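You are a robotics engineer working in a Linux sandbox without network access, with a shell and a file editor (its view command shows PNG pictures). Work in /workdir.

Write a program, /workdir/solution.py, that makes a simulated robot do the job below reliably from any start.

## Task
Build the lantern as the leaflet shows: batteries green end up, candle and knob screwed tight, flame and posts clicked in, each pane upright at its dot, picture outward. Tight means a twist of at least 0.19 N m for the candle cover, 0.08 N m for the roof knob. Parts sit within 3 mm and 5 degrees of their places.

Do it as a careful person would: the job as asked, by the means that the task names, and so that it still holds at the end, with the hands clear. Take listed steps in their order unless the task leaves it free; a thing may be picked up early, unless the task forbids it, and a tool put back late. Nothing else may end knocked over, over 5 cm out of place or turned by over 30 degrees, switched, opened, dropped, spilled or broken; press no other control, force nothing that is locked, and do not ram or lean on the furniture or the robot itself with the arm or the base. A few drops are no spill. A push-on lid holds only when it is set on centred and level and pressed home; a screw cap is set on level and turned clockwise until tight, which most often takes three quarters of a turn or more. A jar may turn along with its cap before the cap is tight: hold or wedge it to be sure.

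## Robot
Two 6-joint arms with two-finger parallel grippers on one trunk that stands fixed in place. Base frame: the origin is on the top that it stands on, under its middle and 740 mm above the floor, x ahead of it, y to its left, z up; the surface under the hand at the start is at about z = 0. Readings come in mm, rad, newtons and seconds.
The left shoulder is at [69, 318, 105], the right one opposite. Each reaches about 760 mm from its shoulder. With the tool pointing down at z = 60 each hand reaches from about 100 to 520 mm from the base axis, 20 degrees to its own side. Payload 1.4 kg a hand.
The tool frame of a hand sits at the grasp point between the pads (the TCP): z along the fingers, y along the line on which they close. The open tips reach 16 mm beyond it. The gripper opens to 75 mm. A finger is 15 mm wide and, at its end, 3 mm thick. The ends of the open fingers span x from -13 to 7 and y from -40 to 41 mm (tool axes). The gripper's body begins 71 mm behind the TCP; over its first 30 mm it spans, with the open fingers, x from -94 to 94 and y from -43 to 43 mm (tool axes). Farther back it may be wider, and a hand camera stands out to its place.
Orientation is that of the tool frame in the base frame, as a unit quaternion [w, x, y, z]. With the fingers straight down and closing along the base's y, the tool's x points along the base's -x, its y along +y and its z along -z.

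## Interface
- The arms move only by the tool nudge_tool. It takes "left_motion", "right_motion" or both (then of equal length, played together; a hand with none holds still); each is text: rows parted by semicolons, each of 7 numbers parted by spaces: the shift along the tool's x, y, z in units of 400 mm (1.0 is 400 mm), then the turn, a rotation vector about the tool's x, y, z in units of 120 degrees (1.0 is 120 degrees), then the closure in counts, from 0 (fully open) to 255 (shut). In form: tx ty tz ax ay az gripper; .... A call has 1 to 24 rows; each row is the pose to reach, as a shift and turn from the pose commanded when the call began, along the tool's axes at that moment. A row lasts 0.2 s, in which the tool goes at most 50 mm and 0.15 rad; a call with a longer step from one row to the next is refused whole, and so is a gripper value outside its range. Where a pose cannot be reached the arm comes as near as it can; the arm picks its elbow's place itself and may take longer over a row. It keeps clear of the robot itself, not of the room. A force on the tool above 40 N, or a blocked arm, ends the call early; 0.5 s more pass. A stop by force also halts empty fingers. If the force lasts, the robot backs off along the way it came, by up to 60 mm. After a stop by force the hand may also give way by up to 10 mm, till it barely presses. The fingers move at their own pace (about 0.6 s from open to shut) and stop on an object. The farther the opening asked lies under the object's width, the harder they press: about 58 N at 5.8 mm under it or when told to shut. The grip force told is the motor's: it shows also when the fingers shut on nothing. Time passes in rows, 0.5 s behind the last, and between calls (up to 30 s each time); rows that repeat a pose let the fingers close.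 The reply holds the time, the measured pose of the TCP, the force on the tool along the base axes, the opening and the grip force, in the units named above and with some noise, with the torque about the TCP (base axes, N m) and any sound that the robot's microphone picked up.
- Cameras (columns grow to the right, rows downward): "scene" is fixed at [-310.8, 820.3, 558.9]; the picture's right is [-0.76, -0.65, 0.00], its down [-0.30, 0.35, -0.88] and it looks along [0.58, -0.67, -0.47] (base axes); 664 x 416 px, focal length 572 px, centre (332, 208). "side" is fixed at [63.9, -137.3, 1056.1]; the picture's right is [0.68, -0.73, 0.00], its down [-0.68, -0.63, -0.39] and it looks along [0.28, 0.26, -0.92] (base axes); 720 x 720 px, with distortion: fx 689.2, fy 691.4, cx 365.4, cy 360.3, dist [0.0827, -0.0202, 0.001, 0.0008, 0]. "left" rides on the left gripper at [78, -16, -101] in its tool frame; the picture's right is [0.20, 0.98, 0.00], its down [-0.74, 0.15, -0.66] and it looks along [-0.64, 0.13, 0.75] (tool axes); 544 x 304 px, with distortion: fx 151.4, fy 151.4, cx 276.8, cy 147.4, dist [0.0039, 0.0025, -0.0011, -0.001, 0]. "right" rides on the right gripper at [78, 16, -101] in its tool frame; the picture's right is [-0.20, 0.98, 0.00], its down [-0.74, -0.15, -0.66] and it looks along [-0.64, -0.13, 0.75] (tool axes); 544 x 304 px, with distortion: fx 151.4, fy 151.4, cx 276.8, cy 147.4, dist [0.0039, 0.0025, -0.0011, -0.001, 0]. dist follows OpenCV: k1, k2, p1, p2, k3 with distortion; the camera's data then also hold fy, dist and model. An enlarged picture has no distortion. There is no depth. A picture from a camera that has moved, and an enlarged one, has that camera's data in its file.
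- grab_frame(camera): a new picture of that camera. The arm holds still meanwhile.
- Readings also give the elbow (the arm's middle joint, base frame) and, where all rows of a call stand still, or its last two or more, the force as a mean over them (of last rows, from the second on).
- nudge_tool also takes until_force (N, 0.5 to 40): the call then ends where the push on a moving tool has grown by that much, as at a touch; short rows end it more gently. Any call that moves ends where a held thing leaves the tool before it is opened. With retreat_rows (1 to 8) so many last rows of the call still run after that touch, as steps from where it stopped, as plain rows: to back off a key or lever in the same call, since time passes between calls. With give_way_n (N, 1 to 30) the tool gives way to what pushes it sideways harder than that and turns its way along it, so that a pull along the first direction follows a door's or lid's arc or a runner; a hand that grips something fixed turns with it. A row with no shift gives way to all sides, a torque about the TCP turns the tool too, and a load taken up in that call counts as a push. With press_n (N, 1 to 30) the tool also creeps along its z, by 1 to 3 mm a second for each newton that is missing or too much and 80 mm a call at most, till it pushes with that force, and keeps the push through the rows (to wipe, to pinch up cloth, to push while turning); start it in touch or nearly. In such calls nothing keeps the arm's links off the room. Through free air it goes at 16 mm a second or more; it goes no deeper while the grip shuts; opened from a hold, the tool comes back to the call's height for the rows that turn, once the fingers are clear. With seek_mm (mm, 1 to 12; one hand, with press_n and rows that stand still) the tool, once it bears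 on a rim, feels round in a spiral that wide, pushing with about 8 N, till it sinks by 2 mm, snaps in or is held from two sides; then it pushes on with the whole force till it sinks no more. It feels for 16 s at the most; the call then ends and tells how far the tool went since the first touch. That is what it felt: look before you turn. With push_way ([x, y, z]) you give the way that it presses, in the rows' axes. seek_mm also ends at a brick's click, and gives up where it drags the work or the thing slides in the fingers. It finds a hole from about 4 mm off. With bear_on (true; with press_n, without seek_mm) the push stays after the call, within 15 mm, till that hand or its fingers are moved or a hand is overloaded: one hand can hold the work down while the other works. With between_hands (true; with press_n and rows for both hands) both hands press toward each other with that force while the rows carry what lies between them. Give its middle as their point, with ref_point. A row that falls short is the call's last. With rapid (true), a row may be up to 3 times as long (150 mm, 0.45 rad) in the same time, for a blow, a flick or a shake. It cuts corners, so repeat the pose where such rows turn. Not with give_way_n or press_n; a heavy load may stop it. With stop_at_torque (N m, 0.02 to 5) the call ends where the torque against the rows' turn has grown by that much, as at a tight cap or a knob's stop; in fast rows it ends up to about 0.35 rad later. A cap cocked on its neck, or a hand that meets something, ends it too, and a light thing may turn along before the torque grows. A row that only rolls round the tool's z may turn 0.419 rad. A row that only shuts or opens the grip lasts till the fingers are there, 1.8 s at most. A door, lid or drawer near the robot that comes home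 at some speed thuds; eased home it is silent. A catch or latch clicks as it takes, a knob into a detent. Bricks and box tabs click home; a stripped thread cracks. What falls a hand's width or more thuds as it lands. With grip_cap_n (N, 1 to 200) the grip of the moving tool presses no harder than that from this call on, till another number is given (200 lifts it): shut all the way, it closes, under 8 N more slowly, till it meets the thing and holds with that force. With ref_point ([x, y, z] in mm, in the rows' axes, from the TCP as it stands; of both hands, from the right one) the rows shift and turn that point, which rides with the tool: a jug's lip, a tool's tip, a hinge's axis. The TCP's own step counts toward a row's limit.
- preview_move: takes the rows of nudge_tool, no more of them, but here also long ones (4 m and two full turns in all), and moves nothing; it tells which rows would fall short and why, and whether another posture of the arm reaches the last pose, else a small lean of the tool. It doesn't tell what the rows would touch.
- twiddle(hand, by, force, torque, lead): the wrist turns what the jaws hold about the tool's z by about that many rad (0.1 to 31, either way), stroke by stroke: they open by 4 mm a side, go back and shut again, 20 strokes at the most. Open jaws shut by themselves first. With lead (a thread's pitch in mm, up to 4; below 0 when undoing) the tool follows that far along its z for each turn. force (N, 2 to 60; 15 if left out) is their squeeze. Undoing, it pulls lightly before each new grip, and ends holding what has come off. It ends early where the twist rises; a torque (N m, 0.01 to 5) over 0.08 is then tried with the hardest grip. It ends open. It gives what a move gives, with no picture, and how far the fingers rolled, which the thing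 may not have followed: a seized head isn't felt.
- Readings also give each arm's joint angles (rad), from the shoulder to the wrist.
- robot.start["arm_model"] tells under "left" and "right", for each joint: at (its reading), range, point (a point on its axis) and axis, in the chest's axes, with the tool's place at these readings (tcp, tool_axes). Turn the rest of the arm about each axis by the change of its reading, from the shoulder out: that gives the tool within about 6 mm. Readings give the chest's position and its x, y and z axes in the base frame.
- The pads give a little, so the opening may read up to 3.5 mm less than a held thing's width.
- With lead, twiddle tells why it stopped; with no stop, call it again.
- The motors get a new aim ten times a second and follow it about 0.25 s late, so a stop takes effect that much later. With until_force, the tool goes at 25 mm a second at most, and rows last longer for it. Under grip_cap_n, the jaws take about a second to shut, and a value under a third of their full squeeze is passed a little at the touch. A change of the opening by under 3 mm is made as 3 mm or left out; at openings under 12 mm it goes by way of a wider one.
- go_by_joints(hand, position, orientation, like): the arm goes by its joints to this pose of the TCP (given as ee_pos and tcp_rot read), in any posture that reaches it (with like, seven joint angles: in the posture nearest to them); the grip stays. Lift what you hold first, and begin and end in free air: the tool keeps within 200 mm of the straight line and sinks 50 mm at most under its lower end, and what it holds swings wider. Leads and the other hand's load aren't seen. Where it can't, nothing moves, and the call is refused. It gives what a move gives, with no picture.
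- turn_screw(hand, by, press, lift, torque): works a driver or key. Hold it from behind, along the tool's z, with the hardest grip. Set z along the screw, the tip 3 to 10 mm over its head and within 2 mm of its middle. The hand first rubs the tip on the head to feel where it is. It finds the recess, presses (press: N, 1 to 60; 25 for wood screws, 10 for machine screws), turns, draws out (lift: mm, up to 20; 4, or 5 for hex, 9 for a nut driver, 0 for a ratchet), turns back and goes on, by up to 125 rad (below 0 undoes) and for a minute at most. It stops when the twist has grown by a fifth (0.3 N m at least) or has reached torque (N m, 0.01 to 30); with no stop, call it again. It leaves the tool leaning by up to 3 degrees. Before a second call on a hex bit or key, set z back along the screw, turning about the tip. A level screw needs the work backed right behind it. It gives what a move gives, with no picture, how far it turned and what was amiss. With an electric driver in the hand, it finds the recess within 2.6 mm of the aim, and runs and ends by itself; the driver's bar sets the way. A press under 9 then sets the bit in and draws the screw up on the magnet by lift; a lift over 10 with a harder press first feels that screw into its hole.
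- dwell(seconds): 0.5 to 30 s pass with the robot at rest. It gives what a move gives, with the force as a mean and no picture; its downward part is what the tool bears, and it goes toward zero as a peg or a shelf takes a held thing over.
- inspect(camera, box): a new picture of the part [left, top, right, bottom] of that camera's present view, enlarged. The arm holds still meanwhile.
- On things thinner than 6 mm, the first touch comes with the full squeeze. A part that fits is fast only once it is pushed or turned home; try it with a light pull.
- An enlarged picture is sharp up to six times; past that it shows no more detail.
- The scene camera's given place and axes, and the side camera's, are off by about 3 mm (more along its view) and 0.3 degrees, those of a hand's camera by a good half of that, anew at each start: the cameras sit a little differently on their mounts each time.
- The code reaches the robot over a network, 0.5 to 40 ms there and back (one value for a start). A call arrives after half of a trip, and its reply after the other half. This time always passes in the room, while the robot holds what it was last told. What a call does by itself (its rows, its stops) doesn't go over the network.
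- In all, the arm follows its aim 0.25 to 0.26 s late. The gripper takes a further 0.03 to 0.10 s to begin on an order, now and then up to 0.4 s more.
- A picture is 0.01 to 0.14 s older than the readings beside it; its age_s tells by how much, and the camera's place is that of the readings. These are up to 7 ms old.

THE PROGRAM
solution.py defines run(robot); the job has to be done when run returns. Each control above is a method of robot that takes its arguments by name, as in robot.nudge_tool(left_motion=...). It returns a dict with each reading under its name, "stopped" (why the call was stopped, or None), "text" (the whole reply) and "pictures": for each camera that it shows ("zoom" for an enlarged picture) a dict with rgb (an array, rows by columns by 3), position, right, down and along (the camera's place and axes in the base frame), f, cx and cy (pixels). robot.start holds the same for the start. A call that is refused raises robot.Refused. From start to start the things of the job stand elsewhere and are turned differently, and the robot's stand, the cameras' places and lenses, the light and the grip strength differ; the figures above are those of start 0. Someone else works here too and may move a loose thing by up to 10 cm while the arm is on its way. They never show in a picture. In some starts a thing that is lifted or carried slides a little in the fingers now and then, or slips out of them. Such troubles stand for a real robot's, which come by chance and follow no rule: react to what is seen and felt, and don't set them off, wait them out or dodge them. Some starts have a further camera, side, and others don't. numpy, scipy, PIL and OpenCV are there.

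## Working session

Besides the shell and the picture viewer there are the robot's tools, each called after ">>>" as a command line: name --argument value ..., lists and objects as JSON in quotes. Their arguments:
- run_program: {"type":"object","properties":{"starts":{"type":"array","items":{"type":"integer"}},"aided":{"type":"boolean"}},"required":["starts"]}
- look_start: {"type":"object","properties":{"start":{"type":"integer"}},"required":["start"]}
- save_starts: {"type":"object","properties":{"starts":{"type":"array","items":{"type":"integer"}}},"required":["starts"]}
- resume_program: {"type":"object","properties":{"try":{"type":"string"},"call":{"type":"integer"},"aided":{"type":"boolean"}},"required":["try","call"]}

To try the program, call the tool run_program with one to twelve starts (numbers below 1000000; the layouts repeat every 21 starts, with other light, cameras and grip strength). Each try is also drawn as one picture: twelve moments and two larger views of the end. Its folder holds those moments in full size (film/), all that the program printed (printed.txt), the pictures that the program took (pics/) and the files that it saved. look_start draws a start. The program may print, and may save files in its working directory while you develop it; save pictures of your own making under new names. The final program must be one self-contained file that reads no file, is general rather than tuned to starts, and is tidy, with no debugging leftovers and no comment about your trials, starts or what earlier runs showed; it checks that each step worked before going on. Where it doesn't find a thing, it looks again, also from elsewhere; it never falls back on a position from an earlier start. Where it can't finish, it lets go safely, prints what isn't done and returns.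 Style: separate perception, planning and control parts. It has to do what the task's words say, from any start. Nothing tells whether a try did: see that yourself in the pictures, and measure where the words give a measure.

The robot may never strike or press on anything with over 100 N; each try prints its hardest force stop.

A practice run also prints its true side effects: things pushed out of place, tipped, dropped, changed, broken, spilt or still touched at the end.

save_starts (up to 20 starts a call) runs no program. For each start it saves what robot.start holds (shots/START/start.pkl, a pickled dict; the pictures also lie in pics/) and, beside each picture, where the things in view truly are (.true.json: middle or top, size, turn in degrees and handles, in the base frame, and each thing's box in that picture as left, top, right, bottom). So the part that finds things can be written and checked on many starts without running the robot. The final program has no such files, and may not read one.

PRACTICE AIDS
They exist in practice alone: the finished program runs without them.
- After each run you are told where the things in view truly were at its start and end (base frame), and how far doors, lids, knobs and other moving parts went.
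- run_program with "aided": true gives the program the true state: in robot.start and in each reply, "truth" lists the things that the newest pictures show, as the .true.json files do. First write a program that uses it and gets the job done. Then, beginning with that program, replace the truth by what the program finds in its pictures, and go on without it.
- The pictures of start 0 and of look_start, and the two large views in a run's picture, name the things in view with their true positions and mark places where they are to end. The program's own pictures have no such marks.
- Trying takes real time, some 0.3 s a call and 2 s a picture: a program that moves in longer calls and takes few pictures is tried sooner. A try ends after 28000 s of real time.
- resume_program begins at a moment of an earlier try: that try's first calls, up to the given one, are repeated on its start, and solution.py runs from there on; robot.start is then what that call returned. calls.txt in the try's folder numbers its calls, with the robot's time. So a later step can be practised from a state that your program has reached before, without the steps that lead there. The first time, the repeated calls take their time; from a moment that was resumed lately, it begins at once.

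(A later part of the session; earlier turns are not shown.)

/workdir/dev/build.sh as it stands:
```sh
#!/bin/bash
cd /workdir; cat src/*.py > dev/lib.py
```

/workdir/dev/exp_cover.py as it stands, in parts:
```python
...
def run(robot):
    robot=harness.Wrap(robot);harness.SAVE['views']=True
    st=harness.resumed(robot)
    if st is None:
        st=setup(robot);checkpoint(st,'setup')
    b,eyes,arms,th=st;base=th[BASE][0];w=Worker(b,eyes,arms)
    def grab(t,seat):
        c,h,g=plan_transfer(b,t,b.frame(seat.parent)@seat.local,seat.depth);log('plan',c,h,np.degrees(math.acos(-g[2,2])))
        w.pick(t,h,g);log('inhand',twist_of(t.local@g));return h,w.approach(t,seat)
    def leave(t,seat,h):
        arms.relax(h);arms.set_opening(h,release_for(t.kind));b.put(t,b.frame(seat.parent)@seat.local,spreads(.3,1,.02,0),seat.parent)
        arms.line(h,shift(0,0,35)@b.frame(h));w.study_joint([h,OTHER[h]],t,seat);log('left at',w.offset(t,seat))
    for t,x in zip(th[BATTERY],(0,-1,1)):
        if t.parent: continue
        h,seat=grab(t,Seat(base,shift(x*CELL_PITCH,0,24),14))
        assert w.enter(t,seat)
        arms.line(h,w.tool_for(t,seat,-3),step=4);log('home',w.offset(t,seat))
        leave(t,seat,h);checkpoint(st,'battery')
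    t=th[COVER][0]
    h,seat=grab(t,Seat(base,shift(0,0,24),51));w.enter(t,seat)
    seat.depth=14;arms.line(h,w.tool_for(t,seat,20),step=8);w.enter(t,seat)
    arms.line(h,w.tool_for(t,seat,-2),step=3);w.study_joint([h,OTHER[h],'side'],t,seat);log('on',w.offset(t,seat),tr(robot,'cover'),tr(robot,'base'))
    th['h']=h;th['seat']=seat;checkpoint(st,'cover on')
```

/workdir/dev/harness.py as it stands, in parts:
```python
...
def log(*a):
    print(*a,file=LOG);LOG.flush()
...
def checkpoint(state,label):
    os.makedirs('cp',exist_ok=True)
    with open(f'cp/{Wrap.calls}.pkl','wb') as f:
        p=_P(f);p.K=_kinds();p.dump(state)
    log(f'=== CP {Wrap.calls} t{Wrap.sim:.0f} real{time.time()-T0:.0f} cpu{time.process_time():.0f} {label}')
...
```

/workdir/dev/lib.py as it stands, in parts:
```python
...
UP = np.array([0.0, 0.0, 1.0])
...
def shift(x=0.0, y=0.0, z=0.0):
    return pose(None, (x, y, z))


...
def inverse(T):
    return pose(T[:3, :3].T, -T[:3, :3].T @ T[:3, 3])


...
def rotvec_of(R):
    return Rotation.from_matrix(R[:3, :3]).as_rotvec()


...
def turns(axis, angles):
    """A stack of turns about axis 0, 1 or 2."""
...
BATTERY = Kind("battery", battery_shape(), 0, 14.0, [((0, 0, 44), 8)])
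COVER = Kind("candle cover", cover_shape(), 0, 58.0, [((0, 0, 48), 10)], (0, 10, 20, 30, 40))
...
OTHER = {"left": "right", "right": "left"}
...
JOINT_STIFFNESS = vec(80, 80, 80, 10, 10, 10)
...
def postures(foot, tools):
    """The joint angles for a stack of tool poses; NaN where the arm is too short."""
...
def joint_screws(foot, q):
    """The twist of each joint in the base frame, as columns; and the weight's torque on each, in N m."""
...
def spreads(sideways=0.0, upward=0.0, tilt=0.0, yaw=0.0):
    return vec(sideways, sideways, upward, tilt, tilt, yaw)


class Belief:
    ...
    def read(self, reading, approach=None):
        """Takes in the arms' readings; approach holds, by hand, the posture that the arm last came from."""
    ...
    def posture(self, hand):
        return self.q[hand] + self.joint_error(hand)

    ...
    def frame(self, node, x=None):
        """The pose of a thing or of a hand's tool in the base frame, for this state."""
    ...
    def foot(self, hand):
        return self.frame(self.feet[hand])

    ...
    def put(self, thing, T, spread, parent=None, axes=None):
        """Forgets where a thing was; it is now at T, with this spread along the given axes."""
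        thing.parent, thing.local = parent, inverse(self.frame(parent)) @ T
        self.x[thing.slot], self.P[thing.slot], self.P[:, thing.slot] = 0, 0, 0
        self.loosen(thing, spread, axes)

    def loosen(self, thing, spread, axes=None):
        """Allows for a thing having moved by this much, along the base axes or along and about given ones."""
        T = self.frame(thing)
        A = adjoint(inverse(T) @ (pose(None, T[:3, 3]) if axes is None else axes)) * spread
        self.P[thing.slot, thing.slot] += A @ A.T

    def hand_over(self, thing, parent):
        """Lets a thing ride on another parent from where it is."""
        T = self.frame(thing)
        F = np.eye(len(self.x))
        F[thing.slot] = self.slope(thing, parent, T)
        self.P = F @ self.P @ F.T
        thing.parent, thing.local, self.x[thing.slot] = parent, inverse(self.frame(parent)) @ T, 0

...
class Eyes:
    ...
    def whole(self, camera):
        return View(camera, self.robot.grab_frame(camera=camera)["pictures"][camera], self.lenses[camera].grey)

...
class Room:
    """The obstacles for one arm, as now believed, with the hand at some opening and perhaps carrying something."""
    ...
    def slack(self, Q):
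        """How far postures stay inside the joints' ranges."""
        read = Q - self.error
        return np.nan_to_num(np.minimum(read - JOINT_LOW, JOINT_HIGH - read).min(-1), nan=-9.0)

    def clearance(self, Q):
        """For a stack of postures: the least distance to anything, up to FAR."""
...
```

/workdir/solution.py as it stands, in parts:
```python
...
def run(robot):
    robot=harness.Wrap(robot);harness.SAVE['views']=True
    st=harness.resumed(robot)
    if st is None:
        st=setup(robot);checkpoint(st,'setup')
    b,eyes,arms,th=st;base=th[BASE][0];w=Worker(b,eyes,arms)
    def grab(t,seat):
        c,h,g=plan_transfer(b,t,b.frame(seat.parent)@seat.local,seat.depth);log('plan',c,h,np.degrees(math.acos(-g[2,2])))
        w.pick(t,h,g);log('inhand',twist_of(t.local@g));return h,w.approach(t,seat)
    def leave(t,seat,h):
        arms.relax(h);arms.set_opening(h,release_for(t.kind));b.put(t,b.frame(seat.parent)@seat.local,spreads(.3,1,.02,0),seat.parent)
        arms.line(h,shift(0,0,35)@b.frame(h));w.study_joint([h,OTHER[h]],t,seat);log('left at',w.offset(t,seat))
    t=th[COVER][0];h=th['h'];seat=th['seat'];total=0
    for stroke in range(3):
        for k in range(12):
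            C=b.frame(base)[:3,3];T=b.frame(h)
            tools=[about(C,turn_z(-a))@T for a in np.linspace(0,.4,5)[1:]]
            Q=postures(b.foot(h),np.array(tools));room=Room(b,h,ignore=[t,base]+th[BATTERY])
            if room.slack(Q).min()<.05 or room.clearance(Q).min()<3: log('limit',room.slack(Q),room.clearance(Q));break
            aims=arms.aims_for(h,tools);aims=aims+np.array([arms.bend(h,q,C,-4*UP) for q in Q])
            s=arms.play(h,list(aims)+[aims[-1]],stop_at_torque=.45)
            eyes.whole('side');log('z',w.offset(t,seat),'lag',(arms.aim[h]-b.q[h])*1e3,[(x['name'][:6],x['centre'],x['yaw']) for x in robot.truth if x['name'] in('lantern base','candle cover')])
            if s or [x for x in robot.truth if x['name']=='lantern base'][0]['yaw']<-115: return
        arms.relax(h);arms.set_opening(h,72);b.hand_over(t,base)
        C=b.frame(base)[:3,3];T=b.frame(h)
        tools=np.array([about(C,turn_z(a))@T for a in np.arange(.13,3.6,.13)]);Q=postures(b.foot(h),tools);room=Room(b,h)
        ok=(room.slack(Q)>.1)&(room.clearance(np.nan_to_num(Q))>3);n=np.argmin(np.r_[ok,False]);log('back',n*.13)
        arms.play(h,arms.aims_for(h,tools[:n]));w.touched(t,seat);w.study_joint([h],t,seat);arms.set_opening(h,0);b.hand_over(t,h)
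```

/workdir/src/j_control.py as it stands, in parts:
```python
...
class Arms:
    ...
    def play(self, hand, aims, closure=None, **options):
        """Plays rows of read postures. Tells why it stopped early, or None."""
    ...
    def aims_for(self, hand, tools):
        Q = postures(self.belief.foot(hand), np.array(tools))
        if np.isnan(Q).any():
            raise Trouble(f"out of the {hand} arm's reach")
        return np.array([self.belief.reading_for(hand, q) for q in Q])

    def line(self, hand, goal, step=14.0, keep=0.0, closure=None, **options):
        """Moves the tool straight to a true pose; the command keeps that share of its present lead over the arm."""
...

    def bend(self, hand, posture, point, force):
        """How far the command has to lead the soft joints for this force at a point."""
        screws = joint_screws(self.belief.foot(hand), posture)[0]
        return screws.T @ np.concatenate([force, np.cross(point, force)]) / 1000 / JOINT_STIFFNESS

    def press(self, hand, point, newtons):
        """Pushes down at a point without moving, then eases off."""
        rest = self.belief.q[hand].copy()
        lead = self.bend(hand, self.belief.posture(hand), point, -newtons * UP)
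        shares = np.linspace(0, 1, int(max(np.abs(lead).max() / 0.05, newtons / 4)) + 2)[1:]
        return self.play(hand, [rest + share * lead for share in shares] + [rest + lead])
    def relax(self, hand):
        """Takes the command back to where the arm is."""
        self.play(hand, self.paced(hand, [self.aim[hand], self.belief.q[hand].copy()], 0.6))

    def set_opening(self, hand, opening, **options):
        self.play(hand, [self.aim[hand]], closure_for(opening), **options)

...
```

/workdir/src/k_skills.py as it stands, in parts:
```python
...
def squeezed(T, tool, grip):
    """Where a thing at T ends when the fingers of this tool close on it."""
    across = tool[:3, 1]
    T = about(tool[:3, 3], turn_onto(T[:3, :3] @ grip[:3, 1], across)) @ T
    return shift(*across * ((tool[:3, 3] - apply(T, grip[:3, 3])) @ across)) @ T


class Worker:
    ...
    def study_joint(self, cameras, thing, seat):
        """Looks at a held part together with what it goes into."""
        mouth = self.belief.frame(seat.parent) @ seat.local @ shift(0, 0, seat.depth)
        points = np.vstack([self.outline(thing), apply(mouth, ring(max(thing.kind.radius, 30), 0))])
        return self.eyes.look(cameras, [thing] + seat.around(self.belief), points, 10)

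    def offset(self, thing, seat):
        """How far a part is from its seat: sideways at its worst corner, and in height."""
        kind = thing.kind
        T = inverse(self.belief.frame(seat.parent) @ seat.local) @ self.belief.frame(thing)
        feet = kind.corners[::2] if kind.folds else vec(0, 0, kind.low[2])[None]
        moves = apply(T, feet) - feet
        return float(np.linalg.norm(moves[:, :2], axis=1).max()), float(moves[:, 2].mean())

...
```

```bash
cd /workdir && dev/lg 300
```

```text
RESUMED 015_start0 179
 c180 t178.0 left rows5 {'stop_at_torque': 0.45} pos [214.0, 152.0, 81.5] F [-2.0, 1.1, 2.0] M [0.04, -0.16, 0.07] w 57.0 58.3 
z (0.06581441326885339, 4.67533184880404) lag [-1.45 8.67 12.92 1.2 2.22 12.1 ] [('lanter', [222.0, 152.0, 19.0], -102.0), ('candle', [222.0, 152.0, 60.0], -154.0)]
 c182 t179.6 left rows5 {'stop_at_torque': 0.45} pos [214.2, 153.2, 81.3] F [-0.2, 0.3, 4.7] M [0.22, 0.27, 0.03] w 57.0 58.1 
z (0.508936633127233, 4.75844051651686) lag [-0.87 11.88 11.05 5.24 4.34 15.53] [('lanter', [222.0, 153.0, 19.0], -102.0), ('candle', [222.0, 153.0, 60.0], -176.0)]
 c184 t181.2 left rows5 {'stop_at_torque': 0.45} pos [215.7, 154.4, 80.6] F [-1.3, 0.9, 3.9] M [-0.11, -0.2, 0.01] w 57.0 57.7 
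z (0.5446182933638204, 4.221514845373807) lag [-4.01 6.06 13.03 0.75 4.54 6.81] [('lanter', [222.0, 153.0, 19.0], -103.0), ('candle', [222.0, 153.0, 59.0], 161.0)]
 c186 t182.8 left rows5 {'stop_at_torque': 0.45} pos [217.2, 154.9, 80.3] F [-1.6, 1.1, 3.7] M [0.04, -0.01, 0.05] w 57.0 58.2 
z (0.7041334070512827, 4.054222011121377) lag [-0.85 10.13 11.31 -1.11 3.97 3.9 ] [('lanter', [222.0, 153.0, 19.0], -103.0), ('candle', [222.0, 153.0, 59.0], 139.0)]
 c188 t184.3 left rows5 {'stop_at_torque': 0.45} pos [218.8, 155.3, 80.0] F [-0.7, 0.9, 2.4] M [-0.2, 0.11, 0.03] w 57.0 57.5 
z (0.8671133336793448, 3.997182173193827) lag [ 1.43 10.2 11.74 -1.44 1.29 9.82] [('lanter', [222.0, 152.0, 19.0], -103.0), ('candle', [222.0, 152.0, 59.0], 117.0)]
limit [ 0.1 -0. -0.1 -0.21] [45. 45. 45. 45.]
 c190 t185.1 left rows1 pos [219.2, 155.3, 80.4] F [0.6, -1.0, 0.5] M [-0.06, -0.15, 0.02] w 57.0 58.0 
 c191 t186.1 left rows1 pos [219.2, 155.1, 80.8] F [-0.5, 0.0, 0.0] M [-0.01, 0.0, -0.03] w 72.0 0.0 
back 3.5100000000000002
 c192 t191.4 left rows24 pos [216.9, 147.8, 81.4] F [-0.3, 1.2, -1.6] M [-0.04, -0.05, -0.03] w 72.0 0.1 
 c193 t192.6 left rows3 pos [218.8, 147.0, 81.7] F [1.7, -1.2, 0.5] M [0.01, 0.01, -0.04] w 72.0 0.1 
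 v0194_001 left f328 candle cover:0.96 base:0.99 n [96, 67] chi 5.7
 c195 t194.1 left rows1 pos [219.2, 147.5, 81.7] F [0.3, -1.7, 0.2] M [-0.01, 0.07, 0.03] w 57.0 57.8 
 c196 t195.6 left rows5 {'stop_at_torque': 0.45} pos [218.2, 147.6, 81.2] F [-1.0, 0.2, 3.5] M [-0.16, -0.16, 0.12] w 57.0 57.6 
z (1.2393349170603842, 3.4338962904164956) lag [-3.83 6.16 12.51 0.36 -0.89 5.2 ] [('lanter', [222.0, 152.0, 19.0], -103.0), ('candle', [223.0, 152.0, 59.0], 94.0)]
 c198 t197.2 left rows5 {'stop_at_torque': 0.45} pos [217.7, 148.0, 81.0] F [-0.9, -0.2, 3.6] M [-0.16, -0.2, 0.05] w 57.0 57.4 
z (2.197699164824186, 3.297892019913322) lag [-6.96 6.51 13.2 -1.77 -5.39 -0.54] [('lanter', [223.0, 152.0, 19.0], -104.0), ('candle', [223.0, 152.0, 59.0], 72.0)]
 c200 t198.8 left rows5 {'stop_at_torque': 0.45} pos [216.7, 149.5, 80.8] F [1.0, -1.1, 5.0] M [-0.05, 0.08, 0.12] w 57.0 58.0 
z (2.3897549774065245, 3.4941829798497386) lag [-6.77 11.4 11.86 -1.4 -6.74 3.89] [('lanter', [224.0, 153.0, 19.0], -104.0), ('candle', [224.0, 153.0, 58.0], 49.0)]
 c202 t200.4 left rows5 {'stop_at_torque': 0.45} pos [216.1, 150.8, 80.4] F [-1.0, 0.2, 3.8] M [-0.03, -0.24, 0.04] w 57.0 58.1 
z (2.2589265905631444, 3.244827151793435) lag [-2.29 8.43 12.38 -3.12 -1.25 8.06] [('lanter', [224.0, 153.0, 19.0], -104.0), ('candle', [224.0, 153.0, 58.0], 27.0)]
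 c204 t202.0 left rows5 {'stop_at_torque': 0.45} pos [216.0, 151.7, 79.9] F [1.0, 1.2, 4.1] M [-0.21, -0.02, 0.01] w 57.0 58.2 
z (2.407100570738991, 3.0978379580945266) lag [-2.1 9.53 11.81 -2.19 1.75 9.39] [('lanter', [224.0, 153.0, 19.0], -104.0), ('candle', [224.0, 152.0, 58.0], 5.0)]
 c206 t203.6 left rows5 {'stop_at_torque': 0.45} pos [216.4, 152.8, 79.7] F [0.4, 1.7, 3.7] M [-0.18, 0.02, 0.05] w 57.0 57.9 
z (3.0640838634831615, 2.5845908441056538) lag [-2.96 7.77 11.55 -2.39 4.33 9.08] [('lanter', [224.0, 152.0, 19.0], -104.0), ('candle', [224.0, 152.0, 58.0], -17.0)]
 c208 t205.1 left rows5 {'stop_at_torque': 0.45} pos [217.4, 153.9, 79.1] F [-0.2, 2.0, 4.7] M [-0.16, 0.03, 0.04] w 57.0 57.7 
z (3.4933188744751718, 2.23272584113336) lag [-2.59 8.8 11.36 -0.09 4.74 11.84] [('lanter', [224.0, 152.0, 19.0], -104.0), ('candle', [224.0, 152.0, 58.0], -39.0)]
 c210 t206.7 left rows5 {'stop_at_torque': 0.45} pos [219.0, 154.4, 78.8] F [-1.7, 1.7, 3.6] M [-0.25, -0.13, 0.06] w 57.0 58.1 
z (4.598411407990873, 2.4814445557035625) lag [-2.95 10.29 12.42 -1.33 7.65 9.35] [('lanter', [224.0, 153.0, 19.0], -104.0), ('candle', [224.0, 153.0, 58.0], -62.0)]
 c212 t208.3 left rows5 {'stop_at_torque': 0.45} pos [220.8, 154.0, 78.5] F [-0.1, 1.6, 1.8] M [-0.26, -0.15, 0.05] w 57.0 57.8 
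z (4.515765648285523, 2.1575270467048604) lag [-3.19 9.21 11.33 -1.61 2.47 3.83] [('lanter', [225.0, 152.0, 19.0], -104.0), ('candle', [225.0, 152.0, 57.0], -84.0)]
limit [ 0.12 0.02 -0.09 -0.19] [45. 45. 45. 45.]
 c214 t209.1 left rows1 pos [220.9, 154.1, 78.8] F [0.3, 0.8, 1.2] M [-0.18, -0.12, 0.02] w 57.0 57.8 
 c215 t210.0 left rows1 pos [220.9, 154.0, 78.7] F [-0.8, 1.0, 0.6] M [0.06, 0.02, -0.02] w 72.0 0.0 
back 3.38
 c216 t215.4 left rows24 pos [215.1, 146.2, 80.4] F [-1.6, 1.7, -0.4] M [-0.07, 0.0, -0.05] w 72.0 0.1 
 c217 t216.3 left rows2 pos [215.5, 145.3, 80.2] F [2.8, -0.3, 1.1] M [-0.05, -0.01, -0.02] w 72.0 0.1 
 v0218_002 left f336 candle cover:0.86 base:1.00 n [95, 57] chi 16.8
 c219 t217.8 left rows1 pos [216.8, 145.0, 80.3] F [-1.9, 1.2, 0.1] M [-0.13, -0.14, -0.03] w 56.6 57.5 
 c220 t219.4 left rows5 {'stop_at_torque': 0.45} pos [214.7, 146.1, 79.9] F [-0.9, 1.5, 2.6] M [-0.31, -0.17, 0.08] w 56.6 58.7 
z (1.8361744314411126, 2.0579873684147065) lag [ 0.17 7.78 13.92 3.38 -1.91 9.47] [('lanter', [225.0, 153.0, 19.0], -105.0), ('candle', [225.0, 153.0, 57.0], -106.0)]
 c222 t221.0 left rows5 {'stop_at_torque': 0.45} pos [214.0, 148.7, 79.7] F [0.9, 0.5, 4.0] M [-0.37, -0.04, 0.06] w 56.6 57.6 
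z (1.7345689299028613, 1.9617938463790823) lag [-3.9 8.35 13.3 -0.49 -2.16 10.63] [('lanter', [225.0, 153.0, 19.0], -107.0), ('candle', [225.0, 153.0, 57.0], -128.0)]
 c224 t222.6 left rows5 {'stop_at_torque': 0.45} pos [213.6, 151.2, 79.4] F [-0.9, 2.6, 3.3] M [-0.4, 0.02, 0.05] w 56.6 57.9 
z (2.013192128163608, 2.047072613586117) lag [-0.91 9.81 12.8 1.02 0.16 13.05] [('lanter', [225.0, 152.0, 19.0], -107.0), ('candle', [225.0, 152.0, 57.0], -150.0)]
 c226 t224.2 left rows5 {'stop_at_torque': 0.45} pos [214.3, 153.2, 78.7] F [-1.8, 5.7, 2.5] M [-0.53, 0.02, -0.04] w 56.6 57.7 
z (2.0304479048272195, 1.4792879428119112) lag [ 0.04 8.56 11.03 1.21 -1.98 7.53] [('lanter', [225.0, 151.0, 19.0], -108.0), ('candle', [225.0, 151.0, 57.0], -173.0)]
 c228 t225.8 left rows5 {'stop_at_torque': 0.45} pos [215.8, 154.4, 78.2] F [-2.3, 2.6, 2.6] M [-0.27, -0.25, 0.12] w 56.6 57.8 
z (3.159116419516798, 1.5826190405575975) lag [-6.5 5.17 16.21 1.44 -4.84 9.17] [('lanter', [225.0, 150.0, 19.0], -109.0), ('candle', [225.0, 150.0, 56.0], 165.0)]
 c230 t227.3 left rows5 {'stop_at_torque': 0.45} pos [218.6, 155.8, 77.9] F [1.0, -0.3, 4.9] M [0.13, 0.25, 0.03] w 56.6 57.9 
z (1.9632752448309563, 1.2061129037899496) lag [-5.62 8.16 11.75 0.3 5.83 10.16] [('lanter', [225.0, 150.0, 19.0], -109.0), ('candle', [225.0, 150.0, 56.0], 143.0)]
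 c232 t228.9 left rows5 {'stop_at_torque': 0.45} pos [221.8, 156.1, 77.4] F [0.0, 1.9, 3.8] M [-0.2, -0.07, 0.05] w 56.6 57.8 
z (1.9106397880877262, 0.787205921913116) lag [-5.12 4.58 14.38 -0.4 3.97 11.02] [('lanter', [226.0, 150.0, 19.0], -109.0), ('candle', [226.0, 150.0, 56.0], 121.0)]
 c234 t230.5 left rows5 {'stop_at_torque': 0.45} pos [224.5, 155.1, 77.2] F [-0.3, 3.5, 3.1] M [-0.38, 0.21, 0.05] w 56.6 57.9 
z (1.4816889687155927, 0.9691689841416218) lag [-4.05 9.73 12.59 -3.61 3.62 9.42] [('lanter', [226.0, 150.0, 19.0], -109.0), ('candle', [226.0, 150.0, 56.0], 99.0)]
 c236 t232.1 left rows5 {'stop_at_torque': 0.45} pos [226.6, 152.6, 77.1] F [0.8, 1.7, 2.5] M [-0.1, 0.12, 0.08] w 56.6 57.8 
z (2.2810857775363513, 0.7881275186488697) lag [-2.29 7.64 12.99 0.2 1.91 11.54] [('lanter', [225.0, 149.0, 19.0], -110.0), ('candle', [225.0, 149.0, 56.0], 77.0)]
limit [ 0.01 -0.09 -0.19 -0.29] [45. 45. 45. 45.]
 c238 t232.9 left rows1 pos [227.4, 153.3, 77.4] F [-3.3, 2.5, -0.6] M [-0.28, -0.08, 0.05] w 56.6 58.4 
 c239 t233.8 left rows1 pos [227.1, 152.9, 77.2] F [-1.0, 1.1, -0.6] M [0.01, 0.01, 0.0] w 71.6 0.2 
back 2.21
 c240 t237.8 left rows17 pos [214.4, 155.2, 77.6] F [0.4, 1.7, -1.1] M [-0.05, -0.03, -0.04] w 71.6 0.1 
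 v0241_003 left f388 candle cover:0.93 base:0.34 n [86, 65] chi 2.1
 c242 t239.3 left rows1 pos [213.6, 154.4, 77.6] F [0.4, -1.4, 0.4] M [-0.02, 0.04, 0.0] w 57.1 57.9 
```

```bash
cd /workdir && python3 - <<'E'
p='src/j_control.py';s=open(p).read()
s=s.replace('''    def bend(self, hand, posture, point, force):
        """How far the command has to lead the soft joints for this force at a point."""
        screws = joint_screws(self.belief.foot(hand), posture)[0]
        return screws.T @ np.concatenate([force, np.cross(point, force)]) / 1000 / JOINT_STIFFNESS

    def press(self, hand, point, newtons):
        """Pushes down at a point without moving, then eases off."""
        rest = self.belief.q[hand].copy()
        lead = self.bend(hand, self.belief.posture(hand), point, -newtons * UP)
''','''    def bend(self, hand, posture, point, newtons, twist=0.0):
        """How far the command has to lead the soft joints to push down at a point, and to twist clockwise about it."""
        screws, force = joint_screws(self.belief.foot(hand), posture)[0], -newtons * UP
        return screws.T @ np.concatenate([force, np.cross(point, force) - 1000 * twist * UP]) / 1000 / JOINT_STIFFNESS

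    def press(self, hand, point, newtons, twist=0.0):
        """Pushes down at a point, and twists about it, from where the arm is."""
        rest = self.belief.q[hand].copy()
        lead = self.bend(hand, self.belief.posture(hand), point, newtons, twist)
''')
open(p,'w').write(s)
E
cat >> src/k_skills.py <<'E'

    def arc(self, hand, centre, angle, room):
        """Tool poses round an upright axis, as far toward this angle as the arm has room."""
        steps = np.arange(1, int(abs(angle) / 0.1) + 1) * math.copysign(0.1, angle)
        tools = shift(*centre) @ turns(2, steps) @ shift(*-centre) @ self.belief.frame(hand)
        Q = postures(room.foot, tools)
        able = (room.slack(Q) > 0.07) & (Q[:, 2] > 0.5) & (room.clearance(np.nan_to_num(Q)) > 2)
        return tools[:np.argmin(np.append(able, False))]

    def swing(self, hand, tools, centre, newtons=0.0, **options):
        """Follows tool poses while pushing down at a point."""
        arms = self.arms
        aims = arms.aims_for(hand, tools)
        aims += [arms.bend(hand, q, centre, newtons) for q in postures(self.belief.foot(hand), tools)]
        return arms.play(hand, aims, **options)
E
dev/build.sh; python3 - <<'E'
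s=open('/workdir/dev/exp_cover.py').read()
i=s.index("    for t,x in zip(th[BATTERY],(0,-1,1)):")
s=s[:i]+'''    t=th[COVER][0];h=th['h'];seat=th['seat'];total=0
    def truth():
        eyes.whole('side');return [(x['centre'],x['yaw']) for x in robot.truth if x['name'] in('lantern base','candle cover')]
    def back():
        arms.relax(h);b.loosen(base,spreads(2,0,0,.08));w.study_joint([OTHER[h],h],t,seat);log('height',w.offset(t,seat));g=inverse(t.local)
        arms.set_opening(h,75);b.hand_over(t,base);C=b.frame(t)[:3,3]
        tools=w.arc(h,C,4,Room(b,h));log('back',len(tools)*.1)
        w.swing(h,tools,C);w.study_joint([OTHER[h],h],t,seat);arms.line(h,shift(*(b.frame(t)[:3,3]-C))@tools[-1],keep=.5);arms.set_opening(h,0)
        b.put(t,squeezed(b.frame(t),b.frame(h),inverse(b.frame(t))@b.frame(h)),spreads(.7,.7,.01),h)
    def stroke(a,n):
        C=b.frame(t)[:3,3];tools=w.arc(h,C,-a,Room(b,h,ignore=[t,base]+th[BATTERY]));w.swing(h,tools,C,n);log('turned',len(tools)*.1,'lag',(arms.aim[h]-b.q[h])*1e3,truth());return len(tools)*.1
    stroke(4,3);back();stroke(4,3);back();stroke(3.3,3);back();checkpoint(st,'nearly')
    for k in range(9): stroke(.31,1)
    back();checkpoint(st,'stop')
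    for n,tw in((6,.2),(6,.3),(6,.3),(10,.3),(10,.4),(10,.4),(10,.5),(15,.5),(15,.6),(15,.8),(20,.8),(20,1.),(25,1.3),(25,1.6)):
        y=b.frame(h);arms.press(h,b.frame(t)[:3,3],n,tw);log(n,tw,'rot',np.degrees(rotvec_of(b.frame(h)@inverse(y))),truth())
    arms.relax(h)
'''
open('/workdir/solution.py','w').write(s)
E
```

```text
(no output)
```

>>> resume_program --try "015_start0" --call 179 --aided true

```text
start 0: the program ran to its end; ended at 280 s after 95 calls; force stops 0; side effects: lantern candle is still touched; picture: runs/018_start0/film.png
truly, at the start (base frame, mm): lantern base middle [221.0, 150.0, 19.0], turned -102.0 degrees; battery middle [282.0, -222.0, 25.0], turned -90.0 degrees; battery middle [339.0, 188.0, 25.0], turned -105.0 degrees; battery middle [167.0, 41.0, 25.0], turned -52.0 degrees; giraffe pane middle [173.0, 376.0, 60.0], turned -118.0 degrees; fish pane middle [304.0, 443.0, 60.0], turned -118.0 degrees; flower pane middle [234.0, 480.0, 60.0], turned -118.0 degrees; butterfly pane middle [248.0, 337.0, 60.0], turned -118.0 degrees; top frame middle [469.0, -102.0, 22.0], turned -74.0 degrees; lantern roof middle [475.0, 148.0, 35.0], turned -83.0 degrees; candle cover middle [103.0, -57.0, 31.0], turned -174.0 degrees; flame tip middle [330.0, -76.0, 6.0], turned 18.0 degrees; lantern post middle [463.0, 445.0, 71.0], turned -114.0 degrees; lantern post middle [443.0, 397.0, 71.0], turned -114.0 degrees; lantern post middle [422.0, 350.0, 71.0], turned -114.0 degrees; lantern post middle [401.0, 302.0, 71.0], turned -114.0 degrees
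truly, at the end (base frame, mm): lantern base middle [226.0, 142.0, 19.0], turned 111.0 degrees; giraffe pane middle [173.0, 376.0, 60.0], turned -118.0 degrees; fish pane middle [304.0, 443.0, 60.0], turned -118.0 degrees; flower pane middle [234.0, 480.0, 60.0], turned -118.0 degrees; butterfly pane middle [248.0, 337.0, 60.0], turned -118.0 degrees; top frame middle [469.0, -102.0, 22.0], turned -74.0 degrees; lantern roof middle [475.0, 148.0, 35.0], turned -83.0 degrees; candle cover middle [226.0, 142.0, 55.0], turned -99.0 degrees; flame tip middle [330.0, -76.0, 6.0], turned 18.0 degrees; lantern post middle [463.0, 445.0, 71.0], turned -114.0 degrees; lantern post middle [443.0, 397.0, 71.0], turned -114.0 degrees; lantern post middle [422.0, 350.0, 71.0], turned -114.0 degrees; lantern post middle [401.0, 302.0, 71.0], turned -114.0 degrees; roof knob middle [318.0, -141.0, 12.0], turned 70.0 degrees; cell block middle [262.0, -85.0, 9.0], turned -90.0 degrees; pane rack middle [239.0, 410.0, 9.0], turned -118.0 degrees
```

```bash
cd /workdir && dev/lg 250 | sed 's/pos \[[^]]*\]//'
```

```text
RESUMED 015_start0 179
 c180 t181.0 left rows20  F [-0.8, 1.7, 1.3] M [-0.26, 0.04, 0.11] w 57.0 58.2 
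turned 2.0 lag [-0.01 4.3 7.39 -4.02 2.12 5.19] [([221.0, 153.0, 19.0], -104.0), ([221.0, 153.0, 59.0], 114.0)]
 c182 t181.8 left rows1  F [0.2, 0.7, 0.0] M [-0.12, 0.03, 0.0] w 57.0 58.0 
 v0183_001 right f611 candle cover:0.98 base:0.95 n [47, 96] chi 0.8
 v0184_002 left f350 candle cover:0.90 base:1.00 n [78, 68] chi 0.4
height (0.0791888676822582, 4.0830422275590115)
 c185 t182.9 left rows1  F [-0.2, 0.4, 0.1] M [0.0, -0.04, 0.0] w 75.0 0.0 
back 3.9000000000000004
 c186 t188.2 left rows24  F [-1.1, -1.0, -0.8] M [-0.01, -0.01, 0.0] w 75.0 0.0 
 c187 t191.8 left rows15  F [-0.2, 0.3, 0.8] M [-0.02, 0.03, -0.03] w 75.0 0.1 
 v0188_003 right f611 candle cover:0.93 base:0.94 n [88, 94] chi 0.3
 v0189_004 left f324 candle cover:0.89 base:1.00 n [95, 74] chi 1.1
 c190 t192.7 left rows1  F [-0.1, 0.6, -1.8] M [0.0, -0.01, -0.04] w 75.0 0.0 
 c191 t194.1 left rows1  F [0.4, 0.7, 0.5] M [0.01, 0.09, 0.0] w 57.0 58.0 
 c192 t199.5 left rows24  F [2.2, 1.0, 2.8] M [0.04, 0.41, 0.11] w 57.0 58.0 
 c193 t203.0 left rows15  F [3.3, -0.3, 2.3] M [-0.07, 0.2, 0.05] w 57.0 57.8 
turned 3.9000000000000004 lag [-3.39 1.06 5.87 3.39 -0.6 8.99] [([220.0, 153.0, 19.0], -113.0), ([220.0, 153.0, 57.0], -109.0)]
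 c195 t203.8 left rows1  F [0.2, 0.1, 2.1] M [0.07, 0.22, -0.01] w 57.0 57.4 
 v0196_005 right f750 candle cover:0.96 base:1.00 n [47, 47] chi 4.2
 v0197_006 left f326 candle cover:0.89 base:0.99 n [80, 72] chi 0.5
height (0.07012494189363157, 2.210286731493338)
 c198 t204.9 left rows1  F [0.0, 0.6, 0.6] M [-0.01, 0.01, -0.02] w 75.0 0.0 
back 3.9000000000000004
 c199 t210.3 left rows24  F [2.8, -1.0, 1.8] M [-0.02, -0.01, -0.06] w 75.0 0.1 
 c200 t213.8 left rows15  F [-0.6, 1.6, -1.8] M [0.01, 0.01, -0.05] w 75.0 0.1 
 v0201_007 right f750 candle cover:0.95 base:1.00 n [85, 40] chi 0.9
 v0202_008 left f356 candle cover:0.91 base:1.00 n [96, 67] chi 1.1
 c203 t214.8 left rows1  F [3.5, -1.6, 1.8] M [0.03, -0.01, 0.03] w 75.0 0.1 
 c204 t216.3 left rows1  F [0.6, -0.4, -0.4] M [-0.07, -0.03, 0.01] w 57.0 57.4 
 c205 t221.6 left rows24  F [0.5, 0.3, 2.2] M [-0.06, -0.12, 0.11] w 57.0 58.2 
 c206 t223.8 left rows8  F [-3.0, 1.8, 0.2] M [-0.09, -0.09, 0.1] w 57.0 58.2 
turned 3.2 lag [-3.93 -1.83 10.34 5.54 -2.82 9.48] [([220.0, 151.0, 19.0], -119.0), ([220.0, 151.0, 56.0], 68.0)]
 c208 t224.6 left rows1  F [-2.4, 0.9, -0.4] M [-0.07, -0.08, -0.02] w 57.0 58.1 
 v0209_009 right f750 candle cover:0.87 base:0.90 n [78, 40] chi 3.9
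 v0210_010 left f355 candle cover:0.93 base:1.00 n [81, 69] chi 1.1
height (0.0728912271329975, 0.7671143996993381)
 c211 t225.7 left rows1  F [-0.3, 0.3, 0.0] M [-0.01, 0.05, 0.02] w 75.0 0.1 
back 3.2
 c212 t231.0 left rows24  F [0.2, 2.1, 2.9] M [0.02, 0.05, -0.04] w 75.0 0.0 
 c213 t233.2 left rows8  F [2.0, 0.7, -0.2] M [0.01, -0.04, -0.04] w 75.0 0.1 
 v0214_011 right f744 candle cover:0.97 base:1.00 n [70, 42] chi 1.3
 v0215_012 left f352 candle cover:0.93 base:1.00 n [95, 61] chi 1.7
 c216 t234.0 left rows1  F [-1.1, 1.1, -1.0] M [0.02, -0.05, 0.03] w 75.0 0.0 
 c217 t235.5 left rows1  F [0.8, -0.1, -0.6] M [0.07, 0.09, 0.0] w 57.1 58.2 
=== CP 217 t236 real74 cpu1 nearly
 c218 t236.6 left rows3  F [1.2, -3.8, 2.7] M [0.32, 0.07, 0.14] w 57.1 58.0 
turned 0.30000000000000004 lag [-5.47 -4.28 6.99 -1.66 -2.48 9.86] [([221.0, 151.0, 19.0], -121.0), ([221.0, 151.0, 56.0], 52.0)]
 c220 t237.8 left rows3  F [0.6, -1.0, 0.9] M [-0.04, 0.02, 0.16] w 57.1 57.8 
turned 0.30000000000000004 lag [-2.39 -6.5 9.92 -2.47 1.38 12.94] [([223.0, 150.0, 19.0], -133.0), ([223.0, 150.0, 56.0], 36.0)]
 c222 t239.0 left rows3  F [2.1, -3.8, 2.7] M [0.41, 0.15, 0.17] w 57.1 58.1 
turned 0.30000000000000004 lag [-1.55 4.42 1.04 0.2 -0.2 9.51] [([223.0, 150.0, 19.0], -146.0), ([223.0, 150.0, 56.0], 19.0)]
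 c224 t240.2 left rows3  F [3.7, -1.7, 2.4] M [0.06, 0.19, 0.15] w 57.1 58.0 
turned 0.30000000000000004 lag [ 0.51 -0.33 5.69 -0.62 2.58 16.05] [([223.0, 150.0, 19.0], -161.0), ([223.0, 150.0, 56.0], 3.0)]
 c226 t241.4 left rows3  F [1.2, -3.5, 2.2] M [0.09, 0.07, 0.21] w 57.1 57.6 
turned 0.30000000000000004 lag [-3.78 0.96 5.86 -1.45 -0.32 12.69] [([223.0, 149.0, 19.0], -176.0), ([223.0, 149.0, 56.0], -14.0)]
 c228 t242.6 left rows3  F [3.1, -2.5, 1.3] M [0.04, 0.05, 0.19] w 57.1 58.2 
turned 0.30000000000000004 lag [-4.87 -1.5 5.57 0.89 3.69 16.23] [([224.0, 150.0, 19.0], 168.0), ([224.0, 150.0, 56.0], -30.0)]
 c230 t243.8 left rows3  F [1.3, -0.3, 0.4] M [-0.05, 0.05, 0.18] w 57.1 58.3 
turned 0.30000000000000004 lag [-6.35 -2.01 5.87 -1.43 4.48 14.86] [([226.0, 151.0, 19.0], 154.0), ([226.0, 151.0, 56.0], -45.0)]
 c232 t244.9 left rows3  F [0.3, 0.3, 0.1] M [0.05, -0.02, 0.14] w 57.1 58.1 
turned 0.30000000000000004 lag [-4.64 0.89 4.56 3.94 1.55 18.59] [([226.0, 151.0, 19.0], 138.0), ([226.0, 151.0, 56.0], -61.0)]
 c234 t246.2 left rows3  F [3.4, -1.5, 2.7] M [0.14, 0.1, 0.2] w 57.1 57.3 
turned 0.30000000000000004 lag [-0.54 0.82 2.63 2.96 4.7 19.84] [([227.0, 151.0, 19.0], 122.0), ([227.0, 151.0, 56.0], -77.0)]
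 c236 t246.9 left rows1  F [0.9, -0.1, -0.2] M [0.03, 0.07, -0.03] w 57.1 58.0 
 v0237_013 right f645 candle cover:0.95 base:0.15 n [47, 84] chi 0.2
 v0238_014 left f352 candle cover:0.91 base:0.17 n [72, 80] chi 0.9
height (6.707568371231418, 0.641522463506212)
 c239 t248.1 left rows1  F [1.0, 0.6, -0.6] M [0.03, -0.06, 0.02] w 75.0 0.0 
back 2.5
 c240 t253.4 left rows24  F [-1.0, 4.2, -1.7] M [-0.02, 0.01, -0.06] w 75.0 0.1 
 c241 t254.2 left rows1  F [-1.0, 1.3, -0.5] M [0.02, -0.01, -0.01] w 75.0 0.1 
 v0242_015 right f650 candle cover:0.06 base:0.15 n [54, 112] chi 5.8
 v0243_016 left f336 candle cover:0.12 base:0.20 n [86, 93] chi 4.8
 c244 t255.2 left rows1  F [-2.0, 0.9, 0.3] M [0.01, -0.01, 0.07] w 75.0 0.0 
 c245 t256.6 left rows1  F [-0.8, 0.5, -0.3] M [-0.11, 0.04, 0.0] w 56.5 57.3 
=== CP 245 t257 real111 cpu2 stop
 c246 t257.8 left rows3  F [-0.9, 1.3, 4.6] M [-0.06, -0.05, 0.11] w 56.5 57.7 
6 0.2 rot [ 0.08 0.03 -0.17] [([225.0, 146.0, 19.0], 121.0), ([225.0, 146.0, 55.0], -78.0)]
 c248 t258.9 left rows3  F [0.4, 0.2, 6.6] M [0.02, 0.09, 0.22] w 56.6 57.8 
6 0.3 rot [-0.07 -0.04 -0.45] [([225.0, 146.0, 19.0], 121.0), ([225.0, 146.0, 55.0], -78.0)]
 c250 t260.1 left rows3  F [-0.1, 0.3, 4.6] M [-0.14, -0.02, 0.24] w 56.6 58.1 
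6 0.3 rot [ 0.11 0.14 -0.11] [([225.0, 146.0, 19.0], 121.0), ([226.0, 146.0, 56.0], -78.0)]
 c252 t261.5 left rows4  F [-1.4, 1.5, 7.2] M [-0.21, -0.29, 0.27] w 56.6 57.9 
10 0.3 rot [ 0.04 0.06 -0.22] [([226.0, 146.0, 19.0], 121.0), ([226.0, 146.0, 55.0], -79.0)]
 c254 t262.9 left rows4  F [-0.7, 0.1, 9.2] M [-0.17, -0.15, 0.29] w 56.6 57.3 
10 0.4 rot [ 0.01 -0.04 -0.45] [([226.0, 146.0, 19.0], 121.0), ([226.0, 146.0, 55.0], -79.0)]
 c256 t264.3 left rows4  F [-1.4, 0.4, 9.0] M [-0.17, -0.25, 0.27] w 56.6 57.7 
10 0.4 rot [-0.04 0.02 -0.79] [([226.0, 146.0, 19.0], 120.0), ([226.0, 146.0, 55.0], -80.0)]
 c258 t265.6 left rows4  F [-0.1, 0.6, 8.8] M [0.12, 0.05, 0.25] w 56.6 57.7 
10 0.5 rot [ 0.02 -0.08 -1.02] [([226.0, 146.0, 19.0], 120.0), ([226.0, 146.0, 55.0], -81.0)]
 c260 t267.2 left rows5  F [0.9, 0.5, 15.0] M [-0.01, 0.07, 0.28] w 56.6 57.6 
15 0.5 rot [ 0.09 -0.02 -0.91] [([226.0, 146.0, 19.0], 120.0), ([226.0, 146.0, 55.0], -82.0)]
 c262 t268.8 left rows5  F [0.2, 1.8, 15.0] M [0.0, 0.1, 0.31] w 56.6 57.5 
15 0.6 rot [ 0.03 -0.05 -1.3 ] [([226.0, 146.0, 19.0], 120.0), ([226.0, 146.0, 55.0], -83.0)]
 c264 t270.4 left rows5  F [-0.3, 0.0, 14.8] M [0.05, 0.13, 0.32] w 56.6 57.2 
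15 0.8 rot [ 0.05 0.11 -2.37] [([226.0, 145.0, 19.0], 120.0), ([226.0, 145.0, 55.0], -85.0)]
 c266 t272.4 left rows7  F [0.8, 1.6, 19.0] M [-0.25, -0.09, 0.37] w 56.6 57.9 
20 0.8 rot [ 0.07 -0. -1.92] [([226.0, 145.0, 19.0], 119.0), ([226.0, 145.0, 55.0], -87.0)]
 c268 t274.4 left rows7  F [0.7, 2.8, 19.3] M [-0.3, -0.15, 0.36] w 56.6 57.5 
20 1.0 rot [ 0.28 -0. -2.99] [([226.0, 145.0, 19.0], 119.0), ([226.0, 144.0, 55.0], -90.0)]
 c270 t276.6 left rows8  F [0.4, 1.1, 21.3] M [0.06, -0.11, 0.69] w 56.5 58.0 
25 1.3 rot [ 0.43 0.44 -3.46] [([226.0, 144.0, 19.0], 116.0), ([226.0, 144.0, 55.0], -94.0)]
 c272 t278.7 left rows8  F [0.3, 0.4, 21.9] M [0.26, -0.1, 0.68] w 56.5 57.6 
25 1.6 rot [-0.05 0.04 -4.97] [([226.0, 142.0, 19.0], 111.0), ([226.0, 142.0, 55.0], -99.0)]
 c274 t280.1 left rows4  F [-0.1, 2.8, 3.1] M [-0.03, 0.03, 0.03] w 56.5 57.9 
```

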